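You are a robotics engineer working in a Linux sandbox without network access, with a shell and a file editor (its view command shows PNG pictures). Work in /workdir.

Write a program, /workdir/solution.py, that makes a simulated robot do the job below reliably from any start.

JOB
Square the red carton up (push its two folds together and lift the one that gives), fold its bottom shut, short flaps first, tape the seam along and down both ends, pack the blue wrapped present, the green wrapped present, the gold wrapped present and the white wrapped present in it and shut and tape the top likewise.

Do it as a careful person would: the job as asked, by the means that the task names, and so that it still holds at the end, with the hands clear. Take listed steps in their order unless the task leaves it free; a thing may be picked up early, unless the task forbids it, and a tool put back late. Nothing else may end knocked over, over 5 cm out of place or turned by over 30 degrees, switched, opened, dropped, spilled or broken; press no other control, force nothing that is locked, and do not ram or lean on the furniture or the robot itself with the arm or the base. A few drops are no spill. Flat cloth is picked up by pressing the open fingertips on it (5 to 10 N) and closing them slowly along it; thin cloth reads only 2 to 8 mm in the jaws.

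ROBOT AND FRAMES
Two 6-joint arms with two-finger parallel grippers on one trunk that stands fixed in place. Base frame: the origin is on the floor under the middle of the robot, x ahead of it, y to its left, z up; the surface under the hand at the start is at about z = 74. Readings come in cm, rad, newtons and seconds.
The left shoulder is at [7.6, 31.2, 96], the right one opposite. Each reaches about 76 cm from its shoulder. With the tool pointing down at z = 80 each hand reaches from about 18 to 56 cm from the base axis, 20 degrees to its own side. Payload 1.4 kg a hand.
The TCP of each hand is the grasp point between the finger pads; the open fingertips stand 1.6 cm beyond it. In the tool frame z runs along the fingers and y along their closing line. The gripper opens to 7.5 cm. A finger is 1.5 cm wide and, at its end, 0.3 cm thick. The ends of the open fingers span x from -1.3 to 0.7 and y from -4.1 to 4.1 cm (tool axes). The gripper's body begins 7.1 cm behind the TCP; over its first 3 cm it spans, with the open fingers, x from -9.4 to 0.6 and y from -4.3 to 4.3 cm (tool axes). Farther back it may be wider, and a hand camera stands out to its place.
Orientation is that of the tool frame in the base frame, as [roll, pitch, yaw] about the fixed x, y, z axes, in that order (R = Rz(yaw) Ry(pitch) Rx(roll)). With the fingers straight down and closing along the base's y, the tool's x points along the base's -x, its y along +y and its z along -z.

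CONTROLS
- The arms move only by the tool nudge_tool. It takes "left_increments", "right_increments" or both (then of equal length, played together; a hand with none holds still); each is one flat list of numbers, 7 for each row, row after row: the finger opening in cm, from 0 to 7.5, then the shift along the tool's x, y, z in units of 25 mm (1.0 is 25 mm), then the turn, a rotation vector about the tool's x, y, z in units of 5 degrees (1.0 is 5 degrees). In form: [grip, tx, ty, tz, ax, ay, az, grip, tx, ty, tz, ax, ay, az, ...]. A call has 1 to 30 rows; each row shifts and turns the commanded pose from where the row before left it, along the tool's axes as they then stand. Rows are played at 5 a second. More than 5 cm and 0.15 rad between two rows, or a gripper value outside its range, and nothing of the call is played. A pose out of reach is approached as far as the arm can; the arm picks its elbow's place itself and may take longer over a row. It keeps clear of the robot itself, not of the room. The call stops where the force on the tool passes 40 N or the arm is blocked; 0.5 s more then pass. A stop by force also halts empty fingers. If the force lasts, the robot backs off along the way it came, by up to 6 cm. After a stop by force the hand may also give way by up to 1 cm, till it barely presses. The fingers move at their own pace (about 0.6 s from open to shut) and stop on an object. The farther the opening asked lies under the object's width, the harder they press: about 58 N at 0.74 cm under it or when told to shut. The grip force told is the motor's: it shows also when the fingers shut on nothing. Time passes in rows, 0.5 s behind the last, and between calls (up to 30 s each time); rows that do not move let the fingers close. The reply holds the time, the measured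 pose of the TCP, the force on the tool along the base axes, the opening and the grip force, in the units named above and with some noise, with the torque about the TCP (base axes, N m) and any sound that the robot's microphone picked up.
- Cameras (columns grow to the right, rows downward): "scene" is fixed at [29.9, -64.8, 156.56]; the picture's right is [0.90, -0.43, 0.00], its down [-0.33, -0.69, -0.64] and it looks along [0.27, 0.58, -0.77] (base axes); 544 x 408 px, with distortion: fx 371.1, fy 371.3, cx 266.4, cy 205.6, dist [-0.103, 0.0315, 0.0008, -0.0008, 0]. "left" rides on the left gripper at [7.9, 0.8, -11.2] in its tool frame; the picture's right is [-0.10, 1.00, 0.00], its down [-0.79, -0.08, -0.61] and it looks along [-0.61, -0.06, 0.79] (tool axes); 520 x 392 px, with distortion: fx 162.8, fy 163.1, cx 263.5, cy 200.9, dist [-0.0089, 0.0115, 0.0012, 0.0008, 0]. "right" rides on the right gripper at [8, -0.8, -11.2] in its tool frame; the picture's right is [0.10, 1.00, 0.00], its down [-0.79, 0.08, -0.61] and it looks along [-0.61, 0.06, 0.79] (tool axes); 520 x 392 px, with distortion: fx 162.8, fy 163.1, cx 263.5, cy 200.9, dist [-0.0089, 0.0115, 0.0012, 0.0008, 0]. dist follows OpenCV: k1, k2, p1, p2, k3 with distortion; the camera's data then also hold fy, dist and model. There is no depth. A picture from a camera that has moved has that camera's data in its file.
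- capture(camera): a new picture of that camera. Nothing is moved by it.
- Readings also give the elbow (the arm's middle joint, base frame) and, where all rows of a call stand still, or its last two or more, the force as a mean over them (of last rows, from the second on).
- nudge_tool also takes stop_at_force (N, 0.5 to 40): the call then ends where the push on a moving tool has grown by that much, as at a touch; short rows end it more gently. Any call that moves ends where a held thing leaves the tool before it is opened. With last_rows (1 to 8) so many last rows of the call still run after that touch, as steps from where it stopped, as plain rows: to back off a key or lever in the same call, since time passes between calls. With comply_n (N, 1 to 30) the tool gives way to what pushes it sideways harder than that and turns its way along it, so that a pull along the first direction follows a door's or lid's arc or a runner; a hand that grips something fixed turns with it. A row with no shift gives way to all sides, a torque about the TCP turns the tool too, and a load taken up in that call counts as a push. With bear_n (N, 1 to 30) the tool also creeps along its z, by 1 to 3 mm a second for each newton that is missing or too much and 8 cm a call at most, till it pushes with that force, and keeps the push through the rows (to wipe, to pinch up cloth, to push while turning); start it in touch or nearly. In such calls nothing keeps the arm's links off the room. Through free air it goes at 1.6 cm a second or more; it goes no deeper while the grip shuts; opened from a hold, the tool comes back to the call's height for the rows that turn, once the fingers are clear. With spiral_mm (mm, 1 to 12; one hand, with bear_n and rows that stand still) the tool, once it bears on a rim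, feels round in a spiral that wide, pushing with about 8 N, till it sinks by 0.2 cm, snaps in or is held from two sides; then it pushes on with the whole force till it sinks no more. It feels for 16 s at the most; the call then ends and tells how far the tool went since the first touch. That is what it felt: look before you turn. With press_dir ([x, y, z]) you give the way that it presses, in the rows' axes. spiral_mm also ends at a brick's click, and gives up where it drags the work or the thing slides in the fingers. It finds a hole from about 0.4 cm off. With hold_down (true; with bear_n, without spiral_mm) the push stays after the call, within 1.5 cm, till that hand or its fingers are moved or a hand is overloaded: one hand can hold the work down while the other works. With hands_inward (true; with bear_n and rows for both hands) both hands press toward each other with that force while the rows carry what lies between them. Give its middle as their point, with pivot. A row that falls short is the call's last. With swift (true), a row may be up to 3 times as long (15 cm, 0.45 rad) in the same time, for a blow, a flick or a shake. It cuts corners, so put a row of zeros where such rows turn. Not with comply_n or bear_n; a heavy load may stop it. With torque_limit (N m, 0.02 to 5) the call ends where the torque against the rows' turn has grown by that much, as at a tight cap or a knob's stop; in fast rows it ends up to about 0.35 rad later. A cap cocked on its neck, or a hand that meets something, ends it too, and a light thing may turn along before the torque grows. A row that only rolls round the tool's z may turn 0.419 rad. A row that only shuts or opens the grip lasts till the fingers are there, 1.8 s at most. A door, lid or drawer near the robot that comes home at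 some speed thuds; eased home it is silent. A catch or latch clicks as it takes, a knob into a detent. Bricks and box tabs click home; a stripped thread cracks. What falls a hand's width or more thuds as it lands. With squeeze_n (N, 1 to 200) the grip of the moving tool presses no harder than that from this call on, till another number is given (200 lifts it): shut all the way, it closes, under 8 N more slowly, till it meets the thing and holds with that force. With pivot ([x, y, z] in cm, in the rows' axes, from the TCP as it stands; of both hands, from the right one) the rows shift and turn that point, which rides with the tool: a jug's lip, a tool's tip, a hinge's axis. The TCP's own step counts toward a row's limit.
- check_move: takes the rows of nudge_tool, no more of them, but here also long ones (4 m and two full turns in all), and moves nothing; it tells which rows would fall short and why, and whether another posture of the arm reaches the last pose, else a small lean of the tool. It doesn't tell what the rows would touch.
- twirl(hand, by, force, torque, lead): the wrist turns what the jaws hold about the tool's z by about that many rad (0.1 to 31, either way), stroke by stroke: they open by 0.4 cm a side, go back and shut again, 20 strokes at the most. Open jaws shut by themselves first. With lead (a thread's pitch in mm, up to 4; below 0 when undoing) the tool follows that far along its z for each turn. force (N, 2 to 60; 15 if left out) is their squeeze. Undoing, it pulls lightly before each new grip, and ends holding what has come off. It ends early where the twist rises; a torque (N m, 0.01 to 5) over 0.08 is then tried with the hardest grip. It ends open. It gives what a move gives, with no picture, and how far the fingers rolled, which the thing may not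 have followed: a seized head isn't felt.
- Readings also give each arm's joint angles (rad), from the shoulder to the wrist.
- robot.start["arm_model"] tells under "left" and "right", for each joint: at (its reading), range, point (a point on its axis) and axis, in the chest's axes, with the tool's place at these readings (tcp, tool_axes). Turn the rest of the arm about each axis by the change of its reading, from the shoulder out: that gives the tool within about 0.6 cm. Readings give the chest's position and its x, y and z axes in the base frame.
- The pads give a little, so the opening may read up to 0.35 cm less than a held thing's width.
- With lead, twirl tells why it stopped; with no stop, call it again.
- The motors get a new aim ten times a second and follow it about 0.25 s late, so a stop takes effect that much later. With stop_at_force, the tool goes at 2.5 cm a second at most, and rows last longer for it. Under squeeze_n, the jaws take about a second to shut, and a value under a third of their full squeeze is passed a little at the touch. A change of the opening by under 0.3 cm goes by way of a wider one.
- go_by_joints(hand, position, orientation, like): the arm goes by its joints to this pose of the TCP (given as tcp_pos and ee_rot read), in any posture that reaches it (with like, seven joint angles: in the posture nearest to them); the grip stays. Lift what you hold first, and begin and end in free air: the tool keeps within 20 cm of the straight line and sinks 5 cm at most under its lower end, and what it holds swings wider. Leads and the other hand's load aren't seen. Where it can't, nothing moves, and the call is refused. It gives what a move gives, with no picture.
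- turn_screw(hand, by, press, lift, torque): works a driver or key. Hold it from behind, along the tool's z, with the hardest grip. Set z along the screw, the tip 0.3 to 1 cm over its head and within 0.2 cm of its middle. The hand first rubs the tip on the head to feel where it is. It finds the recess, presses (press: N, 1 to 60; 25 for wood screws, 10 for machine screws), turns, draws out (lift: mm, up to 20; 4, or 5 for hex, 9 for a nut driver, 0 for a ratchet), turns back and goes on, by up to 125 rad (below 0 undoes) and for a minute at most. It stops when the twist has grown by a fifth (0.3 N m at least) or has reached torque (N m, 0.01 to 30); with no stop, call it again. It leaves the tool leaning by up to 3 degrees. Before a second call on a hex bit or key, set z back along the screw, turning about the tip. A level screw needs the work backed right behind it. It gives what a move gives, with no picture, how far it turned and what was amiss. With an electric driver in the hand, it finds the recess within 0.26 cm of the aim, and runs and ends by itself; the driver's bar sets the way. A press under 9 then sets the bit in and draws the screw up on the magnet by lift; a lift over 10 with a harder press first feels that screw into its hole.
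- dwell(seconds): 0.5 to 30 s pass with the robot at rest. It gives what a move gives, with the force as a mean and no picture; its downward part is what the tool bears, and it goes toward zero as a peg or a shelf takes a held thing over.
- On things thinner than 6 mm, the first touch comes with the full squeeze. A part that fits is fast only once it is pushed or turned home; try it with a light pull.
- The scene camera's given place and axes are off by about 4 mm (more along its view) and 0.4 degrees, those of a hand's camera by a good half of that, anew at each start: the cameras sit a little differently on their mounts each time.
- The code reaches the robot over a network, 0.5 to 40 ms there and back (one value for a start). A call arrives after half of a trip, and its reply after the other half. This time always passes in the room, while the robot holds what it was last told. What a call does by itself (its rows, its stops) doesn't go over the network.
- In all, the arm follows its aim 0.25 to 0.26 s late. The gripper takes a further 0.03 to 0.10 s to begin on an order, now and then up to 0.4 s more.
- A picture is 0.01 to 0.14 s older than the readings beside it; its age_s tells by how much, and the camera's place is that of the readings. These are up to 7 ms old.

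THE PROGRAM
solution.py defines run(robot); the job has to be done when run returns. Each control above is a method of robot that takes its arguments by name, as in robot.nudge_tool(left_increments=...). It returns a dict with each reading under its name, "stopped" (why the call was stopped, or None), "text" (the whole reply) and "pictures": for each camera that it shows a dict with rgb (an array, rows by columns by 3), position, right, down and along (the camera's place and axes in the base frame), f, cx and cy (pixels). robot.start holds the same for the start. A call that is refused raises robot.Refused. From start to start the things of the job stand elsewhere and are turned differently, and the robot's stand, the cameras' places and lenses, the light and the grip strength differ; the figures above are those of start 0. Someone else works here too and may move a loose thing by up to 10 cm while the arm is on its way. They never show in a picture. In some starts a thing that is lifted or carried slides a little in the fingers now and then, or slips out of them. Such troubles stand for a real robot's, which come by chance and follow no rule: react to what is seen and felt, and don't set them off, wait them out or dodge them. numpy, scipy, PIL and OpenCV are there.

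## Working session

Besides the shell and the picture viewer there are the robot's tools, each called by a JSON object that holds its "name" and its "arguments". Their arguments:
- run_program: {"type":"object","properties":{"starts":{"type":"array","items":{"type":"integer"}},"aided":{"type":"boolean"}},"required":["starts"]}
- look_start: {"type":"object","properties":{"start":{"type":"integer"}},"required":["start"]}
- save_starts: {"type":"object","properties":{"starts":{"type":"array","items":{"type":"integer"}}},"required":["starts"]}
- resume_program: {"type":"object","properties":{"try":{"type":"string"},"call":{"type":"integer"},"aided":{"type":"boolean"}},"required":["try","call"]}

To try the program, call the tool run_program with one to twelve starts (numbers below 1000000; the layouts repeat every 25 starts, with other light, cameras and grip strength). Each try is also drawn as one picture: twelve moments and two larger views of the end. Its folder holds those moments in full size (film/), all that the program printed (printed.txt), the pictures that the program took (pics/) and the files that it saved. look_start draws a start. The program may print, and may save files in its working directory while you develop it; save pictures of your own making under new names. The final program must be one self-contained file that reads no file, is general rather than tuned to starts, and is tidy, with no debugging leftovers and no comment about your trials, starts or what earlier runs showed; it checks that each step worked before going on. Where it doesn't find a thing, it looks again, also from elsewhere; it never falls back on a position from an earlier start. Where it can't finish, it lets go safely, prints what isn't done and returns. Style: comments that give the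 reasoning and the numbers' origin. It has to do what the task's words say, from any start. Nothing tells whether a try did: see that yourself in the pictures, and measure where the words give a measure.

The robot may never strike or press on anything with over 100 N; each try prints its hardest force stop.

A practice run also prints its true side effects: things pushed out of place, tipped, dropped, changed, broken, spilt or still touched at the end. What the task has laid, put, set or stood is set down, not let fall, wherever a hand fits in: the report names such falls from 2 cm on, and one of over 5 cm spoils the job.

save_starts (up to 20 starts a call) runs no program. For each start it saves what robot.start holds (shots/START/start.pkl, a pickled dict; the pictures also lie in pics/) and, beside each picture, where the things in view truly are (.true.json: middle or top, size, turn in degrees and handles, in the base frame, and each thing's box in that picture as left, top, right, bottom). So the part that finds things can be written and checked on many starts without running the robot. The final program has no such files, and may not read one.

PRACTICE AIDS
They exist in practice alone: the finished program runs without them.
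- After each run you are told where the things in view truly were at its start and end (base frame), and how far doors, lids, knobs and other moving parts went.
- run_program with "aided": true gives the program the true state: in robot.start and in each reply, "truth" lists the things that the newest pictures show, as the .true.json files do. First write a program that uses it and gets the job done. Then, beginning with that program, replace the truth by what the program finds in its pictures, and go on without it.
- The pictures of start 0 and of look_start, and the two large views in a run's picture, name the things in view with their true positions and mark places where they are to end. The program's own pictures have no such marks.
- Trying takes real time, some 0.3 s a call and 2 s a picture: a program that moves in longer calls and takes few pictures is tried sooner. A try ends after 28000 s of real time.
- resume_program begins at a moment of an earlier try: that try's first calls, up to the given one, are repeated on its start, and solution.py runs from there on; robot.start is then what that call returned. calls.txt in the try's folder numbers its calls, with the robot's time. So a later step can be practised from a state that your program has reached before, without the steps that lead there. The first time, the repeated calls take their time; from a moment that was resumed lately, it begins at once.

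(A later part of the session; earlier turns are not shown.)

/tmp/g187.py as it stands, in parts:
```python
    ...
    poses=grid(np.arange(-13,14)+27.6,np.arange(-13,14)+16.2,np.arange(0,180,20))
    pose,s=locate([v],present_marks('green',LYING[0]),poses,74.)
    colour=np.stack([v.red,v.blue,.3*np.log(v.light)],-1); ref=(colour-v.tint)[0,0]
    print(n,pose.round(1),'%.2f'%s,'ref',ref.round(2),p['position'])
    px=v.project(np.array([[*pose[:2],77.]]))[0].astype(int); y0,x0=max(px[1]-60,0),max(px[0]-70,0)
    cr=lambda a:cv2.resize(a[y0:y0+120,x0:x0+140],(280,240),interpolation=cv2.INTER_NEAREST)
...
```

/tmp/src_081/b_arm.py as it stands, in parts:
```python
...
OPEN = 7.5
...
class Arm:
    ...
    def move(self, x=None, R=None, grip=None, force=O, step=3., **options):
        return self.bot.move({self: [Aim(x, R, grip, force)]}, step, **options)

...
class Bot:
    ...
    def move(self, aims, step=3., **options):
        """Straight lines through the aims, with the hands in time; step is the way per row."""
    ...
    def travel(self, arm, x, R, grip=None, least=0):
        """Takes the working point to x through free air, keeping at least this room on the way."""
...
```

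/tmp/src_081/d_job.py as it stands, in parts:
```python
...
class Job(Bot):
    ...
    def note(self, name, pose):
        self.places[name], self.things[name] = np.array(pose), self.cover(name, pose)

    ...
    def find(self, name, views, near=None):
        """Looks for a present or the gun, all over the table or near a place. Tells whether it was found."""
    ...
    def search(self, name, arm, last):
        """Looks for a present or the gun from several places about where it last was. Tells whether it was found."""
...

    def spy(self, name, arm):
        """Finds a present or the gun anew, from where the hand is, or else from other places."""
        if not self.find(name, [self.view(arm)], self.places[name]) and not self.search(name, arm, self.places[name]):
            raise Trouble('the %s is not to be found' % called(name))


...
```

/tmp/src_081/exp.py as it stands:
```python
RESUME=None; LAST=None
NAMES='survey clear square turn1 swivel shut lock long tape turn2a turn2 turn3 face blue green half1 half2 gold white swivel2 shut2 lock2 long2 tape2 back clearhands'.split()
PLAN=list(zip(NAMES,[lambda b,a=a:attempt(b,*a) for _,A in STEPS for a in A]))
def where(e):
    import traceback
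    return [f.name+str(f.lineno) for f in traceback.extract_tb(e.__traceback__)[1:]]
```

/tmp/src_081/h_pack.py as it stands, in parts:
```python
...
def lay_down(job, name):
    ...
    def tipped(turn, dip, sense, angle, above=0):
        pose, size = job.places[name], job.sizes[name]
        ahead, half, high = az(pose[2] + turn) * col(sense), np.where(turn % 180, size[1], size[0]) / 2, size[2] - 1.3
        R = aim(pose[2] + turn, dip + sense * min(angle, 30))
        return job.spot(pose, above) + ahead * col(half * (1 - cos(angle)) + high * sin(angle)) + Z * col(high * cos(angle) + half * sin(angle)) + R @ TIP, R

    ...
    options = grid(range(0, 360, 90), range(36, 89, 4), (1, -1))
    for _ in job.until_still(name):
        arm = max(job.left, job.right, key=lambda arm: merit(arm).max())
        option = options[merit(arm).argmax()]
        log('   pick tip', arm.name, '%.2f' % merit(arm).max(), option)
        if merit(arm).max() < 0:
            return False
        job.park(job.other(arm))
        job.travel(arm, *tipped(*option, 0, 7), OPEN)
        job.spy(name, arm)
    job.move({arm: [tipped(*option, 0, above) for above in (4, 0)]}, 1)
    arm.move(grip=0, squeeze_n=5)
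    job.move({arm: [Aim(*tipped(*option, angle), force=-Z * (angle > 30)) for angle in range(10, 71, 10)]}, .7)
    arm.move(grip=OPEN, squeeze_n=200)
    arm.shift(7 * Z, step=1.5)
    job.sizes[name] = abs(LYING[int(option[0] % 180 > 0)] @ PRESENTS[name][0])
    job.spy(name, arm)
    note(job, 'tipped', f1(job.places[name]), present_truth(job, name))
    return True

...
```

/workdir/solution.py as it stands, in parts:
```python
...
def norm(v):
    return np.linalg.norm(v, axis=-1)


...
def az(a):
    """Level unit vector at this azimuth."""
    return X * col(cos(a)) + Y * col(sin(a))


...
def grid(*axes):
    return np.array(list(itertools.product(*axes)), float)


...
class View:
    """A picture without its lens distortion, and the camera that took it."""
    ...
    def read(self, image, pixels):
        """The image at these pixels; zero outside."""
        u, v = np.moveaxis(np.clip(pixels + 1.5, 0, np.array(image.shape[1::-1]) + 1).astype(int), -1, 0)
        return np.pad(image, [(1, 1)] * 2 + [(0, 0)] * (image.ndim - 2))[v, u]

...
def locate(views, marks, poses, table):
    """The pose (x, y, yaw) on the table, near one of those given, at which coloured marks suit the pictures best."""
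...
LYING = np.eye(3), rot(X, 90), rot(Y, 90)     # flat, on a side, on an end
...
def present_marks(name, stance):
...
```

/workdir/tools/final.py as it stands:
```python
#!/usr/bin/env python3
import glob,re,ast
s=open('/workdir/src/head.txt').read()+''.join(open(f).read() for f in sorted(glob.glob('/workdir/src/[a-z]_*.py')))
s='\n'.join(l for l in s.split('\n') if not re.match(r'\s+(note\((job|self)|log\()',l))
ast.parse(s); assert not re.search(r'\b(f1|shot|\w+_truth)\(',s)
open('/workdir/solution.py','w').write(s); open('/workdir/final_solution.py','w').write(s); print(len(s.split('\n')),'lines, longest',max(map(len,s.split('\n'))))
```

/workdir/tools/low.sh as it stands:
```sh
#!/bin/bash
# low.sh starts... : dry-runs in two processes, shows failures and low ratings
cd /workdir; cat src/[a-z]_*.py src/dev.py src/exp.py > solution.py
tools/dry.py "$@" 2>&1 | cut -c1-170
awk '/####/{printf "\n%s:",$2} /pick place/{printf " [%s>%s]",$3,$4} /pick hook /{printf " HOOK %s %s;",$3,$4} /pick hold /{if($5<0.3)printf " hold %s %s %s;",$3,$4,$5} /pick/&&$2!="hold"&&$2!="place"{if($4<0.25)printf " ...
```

View /workdir/view/a.jpg

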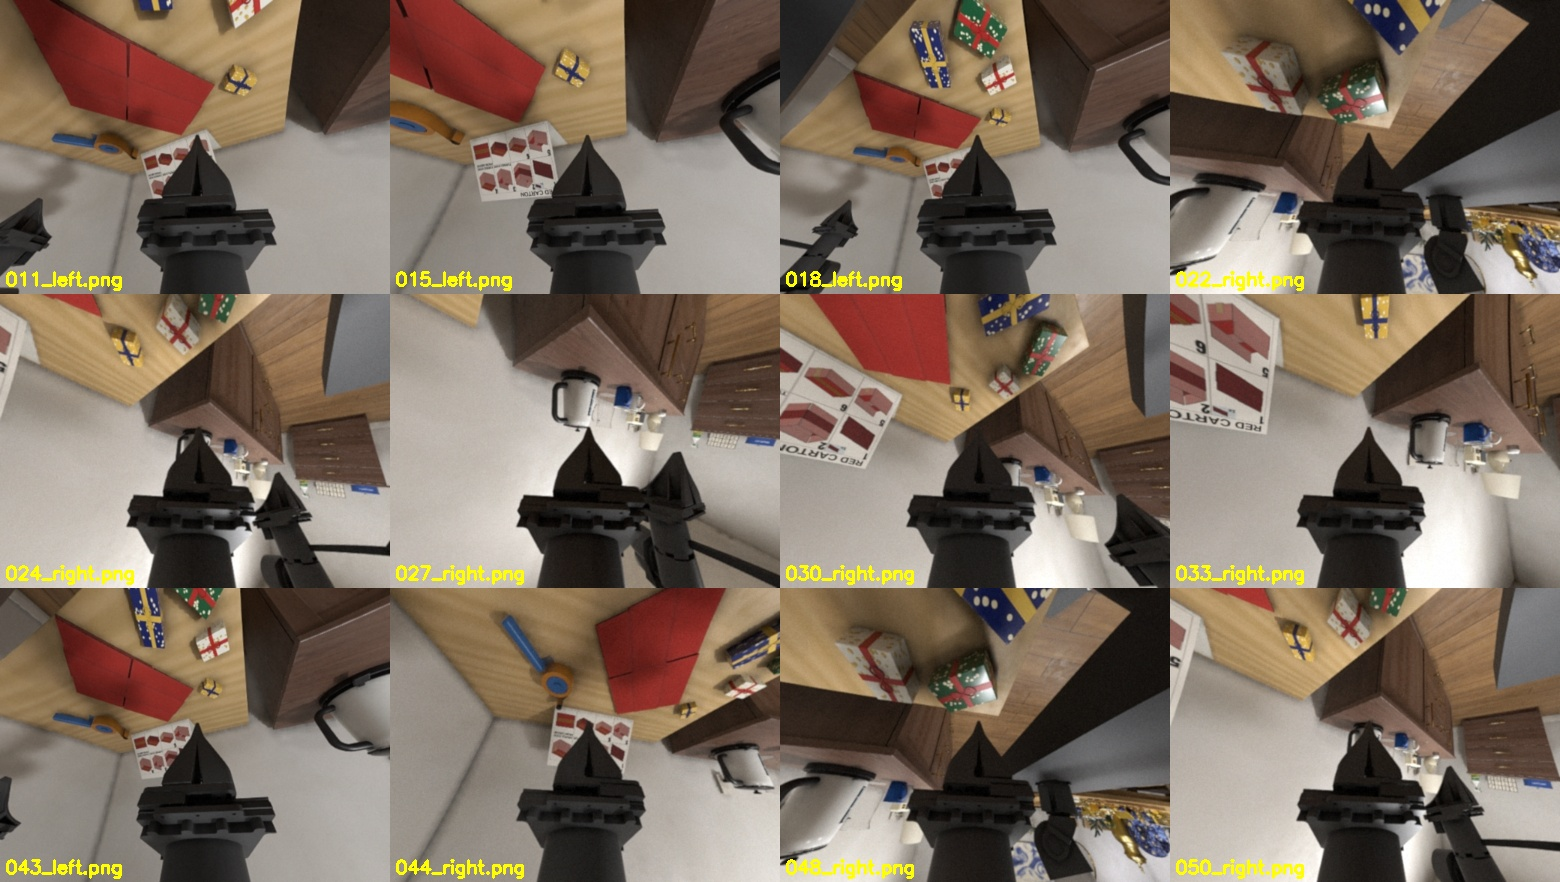

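```bash
cd /workdir; sed -i 's/px=v.project(np.array(\[\[\*pose\[:2\],77.\]\]))/px=v.project(np.array([[27.6,16.2,77.]]))/' /tmp/g187.py; sed -i "s/    pose,s=locate(\[v\],present_marks('green',LYING\[0\]),poses,74.)/    pose,s=locate([v],present_marks('green',LYING[0]),grid(np.arange(-2,3)+27.6,np.arange(-2,3)+16.2,np.arange(0,180,20)),74.)/" /tmp/g187.py; python3 /tmp/g187.py 2>&1 | tail -12; python3 - <<'E'
import cv2,numpy as np,glob
n=['623_scene','624_left','625_right','636_scene','728_scene','729_left','730_right','737_scene','742_scene','743_left','744_right','758_scene']
ims=[]
for x in n:
    t=cv2.resize(cv2.imread('runs/081_start189/pics/%s.png'%x),(390,294)); cv2.putText(t,x,(5,285),0,.6,(0,255,255),2); ims.append(t)
cv2.imwrite('view/b.jpg',np.vstack([np.hstack(ims[i:i+4]) for i in (0,4,8)]))
E
sed -n '/^def fold_short_flaps/,/^def fold_left/p' src/f_shut.py
```

```text
018_left [26.5 17.4 29.7] 0.53 ref [ 0.18 -0.35  1.51] [18.72, 19.99, 108.49]
   greenish [[-1.11, -0.1, -0.18], [-0.73, -0.06, -0.16], [-0.33, 0.16, -0.07]] reddish [[0.46, 0.09, -0.04], [0.85, 0.23, 0.02], [1.07, 0.28, 0.05]]
022_right [27.  16.4 29.5] 0.28 ref [ 0.21 -0.35  1.47] [26.16, 4.16, 91.81]
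   greenish [[-0.61, -0.03, -0.26], [-0.44, 0.08, -0.16], [-0.32, 0.26, -0.0]] reddish [[0.39, -0.16, -0.3], [0.54, 0.28, -0.02], [0.72, 0.34, 0.06]]
030_right [26.9 17.4 29.7] 0.33 ref [ 0.21 -0.35  1.49] [24.14, -3.01, 110.58]
   greenish [[-0.51, 0.01, -0.26], [-0.39, 0.14, -0.11], [-0.31, 0.29, 0.02]] reddish [[0.37, 0.06, -0.13], [0.48, 0.26, -0.04], [0.6, 0.33, 0.03]]
048_right [27.  16.6 29.6] 0.26 ref [ 0.21 -0.35  1.46] [26.32, 3.95, 92.23]
   greenish [[-0.61, -0.03, -0.27], [-0.43, 0.07, -0.16], [-0.32, 0.25, -0.01]] reddish [[0.39, -0.23, -0.32], [0.54, 0.27, -0.02], [0.73, 0.34, 0.05]]
077_right [26.9 16.5 28.4] 0.26 ref [ 0.21 -0.35  1.48] [26.38, 4.22, 92.12]
   greenish [[-0.61, -0.02, -0.25], [-0.44, 0.08, -0.16], [-0.32, 0.25, -0.03]] reddish [[0.39, -0.15, -0.3], [0.54, 0.28, -0.0], [0.71, 0.34, 0.06]]
def fold_short_flaps(job):
    push_flaps(job, (FAR, NEAR), 127)


def fold_left_flap(job):
```

View /workdir/view/a.jpg

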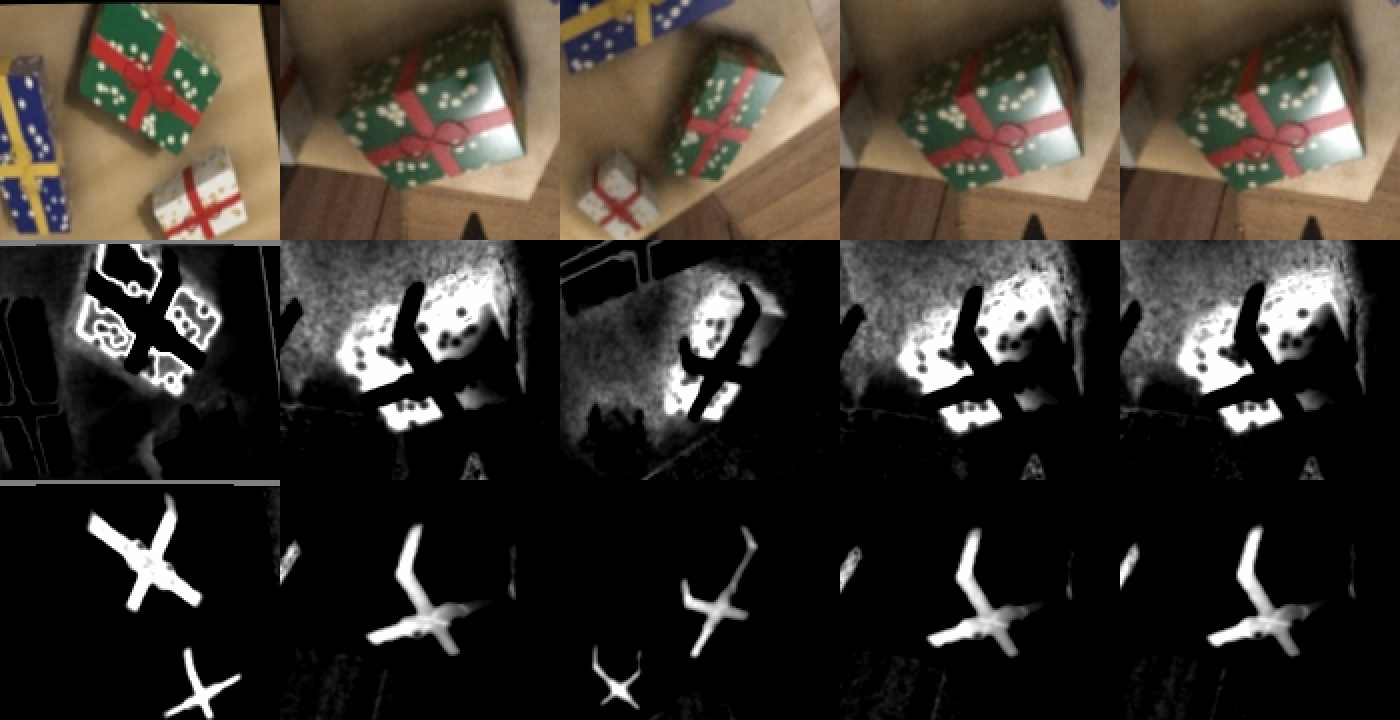

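View /workdir/view/b.jpg

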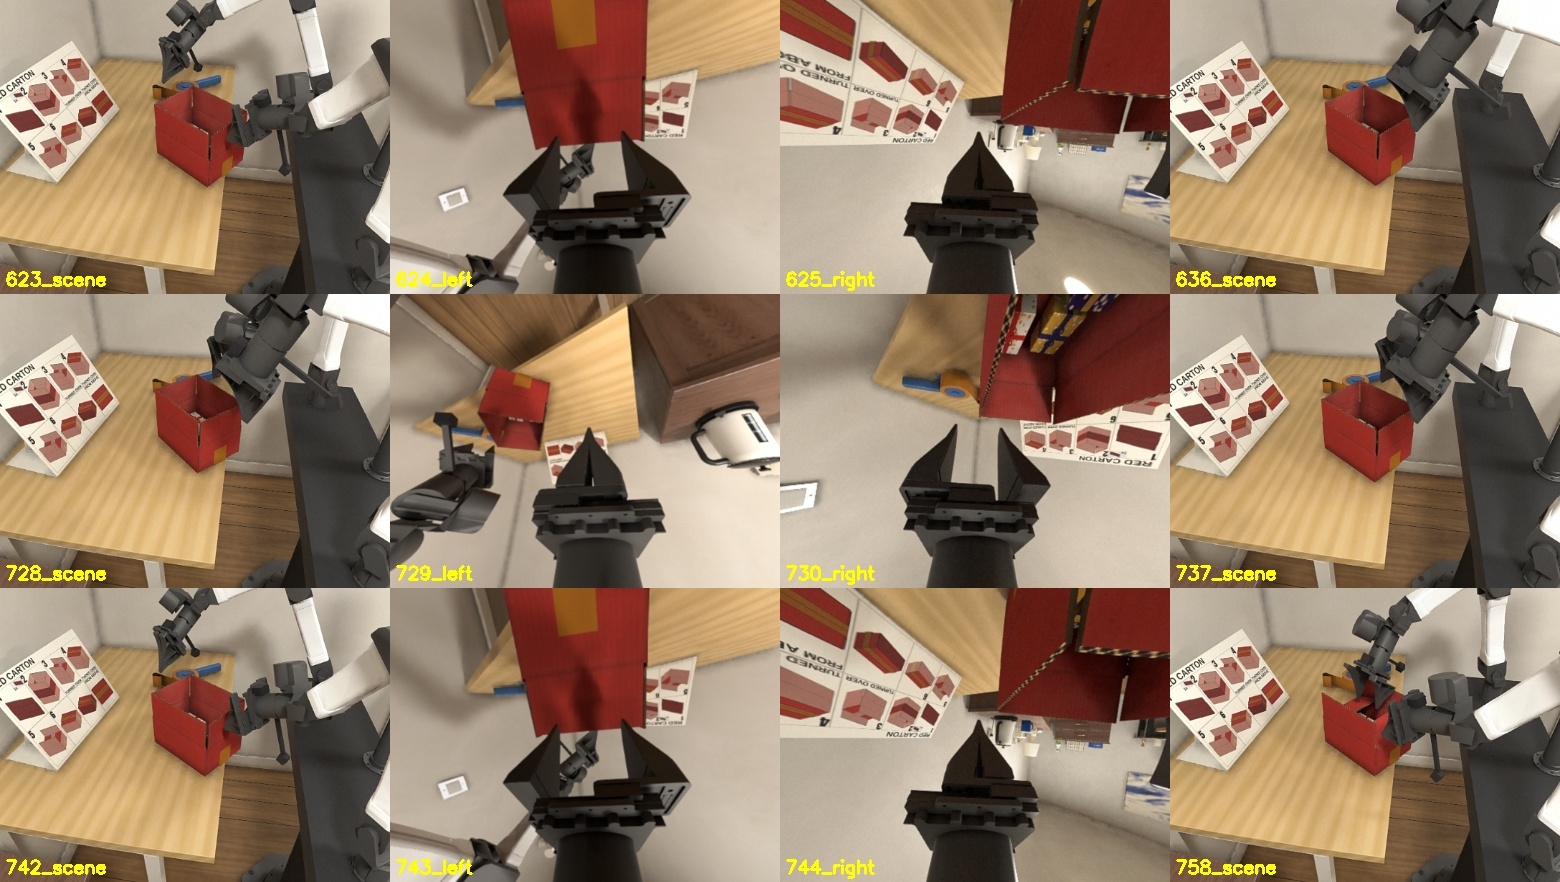

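```bash
cd /workdir; python3 - <<'E'
def sub(f,a,b):
    s=open(f).read(); assert s.count(a)==1,(f,a,s.count(a)); open(f,'w').write(s.replace(a,b))
sub('src/d_job.py','''    def spy(self, name, arm):
        """Finds a present or the gun anew, from where the hand is, or else from other places."""
        if not self.find(name, [self.view(arm)], self.places[name]) and not self.search(name, arm, self.places[name]):
''','''    def still_there(self, name, view):
        """Whether a present shows where it last lay. A shine on the paper may wash out much of its colour, so half the score will do."""
        if name == 'gun' or name in self.tumbled:
            return False
        poses = self.places[name] + grid(range(-2, 3), range(-2, 3), (-10, 0, 10))
        pose, score = locate([view], present_marks(name, LYING[0]), poses, self.table)
        if score > .2:
            self.note(name, pose)
        return score > .2

    def spy(self, name, arm):
        """Finds a present or the gun anew, from where the hand is, or else from other places."""
        view, last = self.view(arm), self.places[name]
        if not (self.find(name, [view], last) or self.still_there(name, view) or self.search(name, arm, last)):
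''')
sub('src/h_pack.py','''    job.move({arm: [tipped(*option, 0, above) for above in (4, 0)]}, 1)
''','''    job.travel(arm, *tipped(*option, 0, 7), OPEN)
    job.move({arm: [tipped(*option, 0, above) for above in (4, 0)]}, 1)
''')
E
cat src/[a-z]_*.py src/dev.py src/exp.py > solution.py
cat > /tmp/st.py <<'E'
import sys,json,glob,cv2,pickle,numpy as np
G={'__name__':'offline'}; exec(open('/workdir/solution.py').read(),G); globals().update({k:v for k,v in G.items() if k!='__name__'})
def load(f):
    j=json.load(open(f[:-4]+'.json')); j['rgb']=cv2.imread(f)[...,::-1].copy(); return j
def sc(v,name,p): return locate([v],present_marks(name,LYING[0]),np.array(p)+grid(range(-2,3),range(-2,3),(-10,0,10)),74.)
rng=np.random.default_rng(0)
T=dict(blue=(27.4,4.7,-28),green=(27.6,16.2,33),gold=(53.2,11.2,-141),white=(38.3,16.3,-89))
T2=dict(blue=(36.3,-3.8,-25),green=(37.4,7.4,32),gold=(48.6,0,151),white=(60.1,-.9,-8))
for f,T in (('081_start187/pics/022_right',T),('081_start187/pics/048_right',T),('081_start187/pics/018_left',T),('079_start195/pics/015_left',T2),('079_start195/pics/011_left',T2)):
    p=load('runs/%s.png'%f); v=View(p,np.array(p['position'])); out=[]
    for name,t in T.items():
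        pose,s=sc(v,name,t); wrong=[]
        for _ in range(25):
            q=np.array(t)+np.r_[az(rng.uniform(0,360))[:2]*rng.uniform(4,10),rng.uniform(-30,30)]
            w,ws=sc(v,name,q)
            if norm(w[:2]-pose[:2])>1.5: wrong.append(ws)
        out.append('%s %.2f (wrong max %.2f)'%(name,s,max(wrong)))
    print(f,*out)
E
python3 /tmp/st.py; sed -n '/def travel/,/^$/p' src/b_arm.py | head -30
```

```text
081_start187/pics/022_right blue 0.20 (wrong max 0.11) green 0.28 (wrong max 0.00) gold 0.00 (wrong max 0.01) white 0.71 (wrong max 0.01)
081_start187/pics/048_right blue 0.20 (wrong max 0.09) green 0.26 (wrong max 0.00) gold 0.00 (wrong max 0.01) white 0.71 (wrong max 0.06)
081_start187/pics/018_left blue 0.86 (wrong max 0.26) green 0.55 (wrong max 0.03) gold 0.58 (wrong max -0.08) white 0.95 (wrong max 0.12)
079_start195/pics/015_left blue 0.54 (wrong max 0.22) green 0.03 (wrong max 0.02) gold 0.78 (wrong max 0.33) white 0.43 (wrong max 0.31)
079_start195/pics/011_left blue 0.83 (wrong max 0.42) green 0.58 (wrong max 0.02) gold 0.84 (wrong max 0.27) white 0.79 (wrong max 0.29)
    def travel(self, arm, x, R, grip=None, least=0):
        """Takes the working point to x through free air, keeping at least this room on the way."""
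        grip = arm.grip if grip is None else grip
        goal = inverse(arm.side, x - R @ arm.at, R)[0]
        if arm.angles(x - R @ arm.at, R)[1] < -.08:
            raise Trouble('the %s hand cannot reach %s' % (arm.name, np.round(x)))
        for _ in range(2):
            if arm.lost:
                arm.rest()
            way, room = self.route(arm, goal, max(grip, arm.gap()), least)
            steps = []
            for a, b in zip(way, way[1:]):
                p, R = forward(arm.side, mix(a, b, col(np.linspace(0, 1, 11))))[:2]
                count = 10 * max(norm(np.diff(p, axis=0)).max() / (.8 + room), abs(b - a)[3:].sum() / 1.6,
                                 norm(rotvec(R[1:] @ np.swapaxes(R[:-1], 1, 2))).max() / 7.3)
                steps += [(*forward(arm.side, mix(a, b, t))[:2], grip, O)
                          for t in np.linspace(0, 1, int(count) + 2)[1:]]
            if self.play({arm: steps}):
                return
        raise Trouble('the %s hand was stopped on its way' % arm.name)
```

```bash
cd /workdir; timeout 120 tools/low.sh 101 2>&1 | tail -3; python3 tools/final.py; python3 -c "import solution"; md5sum solution.py; cp solution.py /tmp/sol_082.py; rm -rf /tmp/src_082; cp -r src /tmp/src_082; diff /tmp/sol_081.py solution.py; grep -n "log(\|note(job\|truth\|open(" solution.py | head; head -30 solution.py
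```

```text
101 dry ok sim 790 cpu 33.9

101: [blue>1.69] [white>1.60] [gold>1.69]
2591 lines, longest 168
42385507009459a5b8e05d5afeaa3c11  solution.py
1068a1069,1078
>     def still_there(self, name, view):
>         """Whether a present shows where it last lay. A shine on the paper may wash out much of its colour, so half the score will do."""
>         if name == 'gun' or name in self.tumbled:
>             return False
>         poses = self.places[name] + grid(range(-2, 3), range(-2, 3), (-10, 0, 10))
>         pose, score = locate([view], present_marks(name, LYING[0]), poses, self.table)
>         if score > .2:
>             self.note(name, pose)
>         return score > .2
> 
1071c1081,1082
<         if not self.find(name, [self.view(arm)], self.places[name]) and not self.search(name, arm, self.places[name]):
---
>         view, last = self.view(arm), self.places[name]
>         if not (self.find(name, [view], last) or self.still_there(name, view) or self.search(name, arm, last)):
2193a2205
>     job.travel(arm, *tipped(*option, 0, 7), OPEN)
471:        logs = np.log(cv2.GaussianBlur(self.rgb, (0, 0), .7) + 2)
2295:def lay_open(job, name):
2325:                lay_open(job, name)
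2334:            lay_open(job, name)
"""Squares up a flat carton, shuts and tapes its bottom, packs four presents in it, and shuts and tapes its top.

Everything is found in the pictures: the carton by fitting a model of its twelve boards to the red outline, which also
tells how far the hands are off their readings, and the other things by their colours. The arms are soft, so forces are
set by leading the command, and are read from how far the joints lag. Each action checks its result, and after a mishap
the robot lets go, looks again and begins that action anew.
"""
import contextlib
import itertools
from collections import namedtuple

import cv2
import numpy as np
from scipy.linalg import block_diag
from scipy.ndimage import generate_binary_structure, map_coordinates, minimum_filter
from scipy.spatial import cKDTree
from scipy.spatial.transform import Rotation

# Lengths are in cm, forces in N, angles in degrees unless they are joint angles.
X, Y, Z = np.eye(3)
O = np.zeros(3)


class Trouble(Exception):
    """A step did not work."""


# ---------------------------------------------------------------- geometry
# The helpers take arrays of angles too, so that many poses are judged at once.
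```

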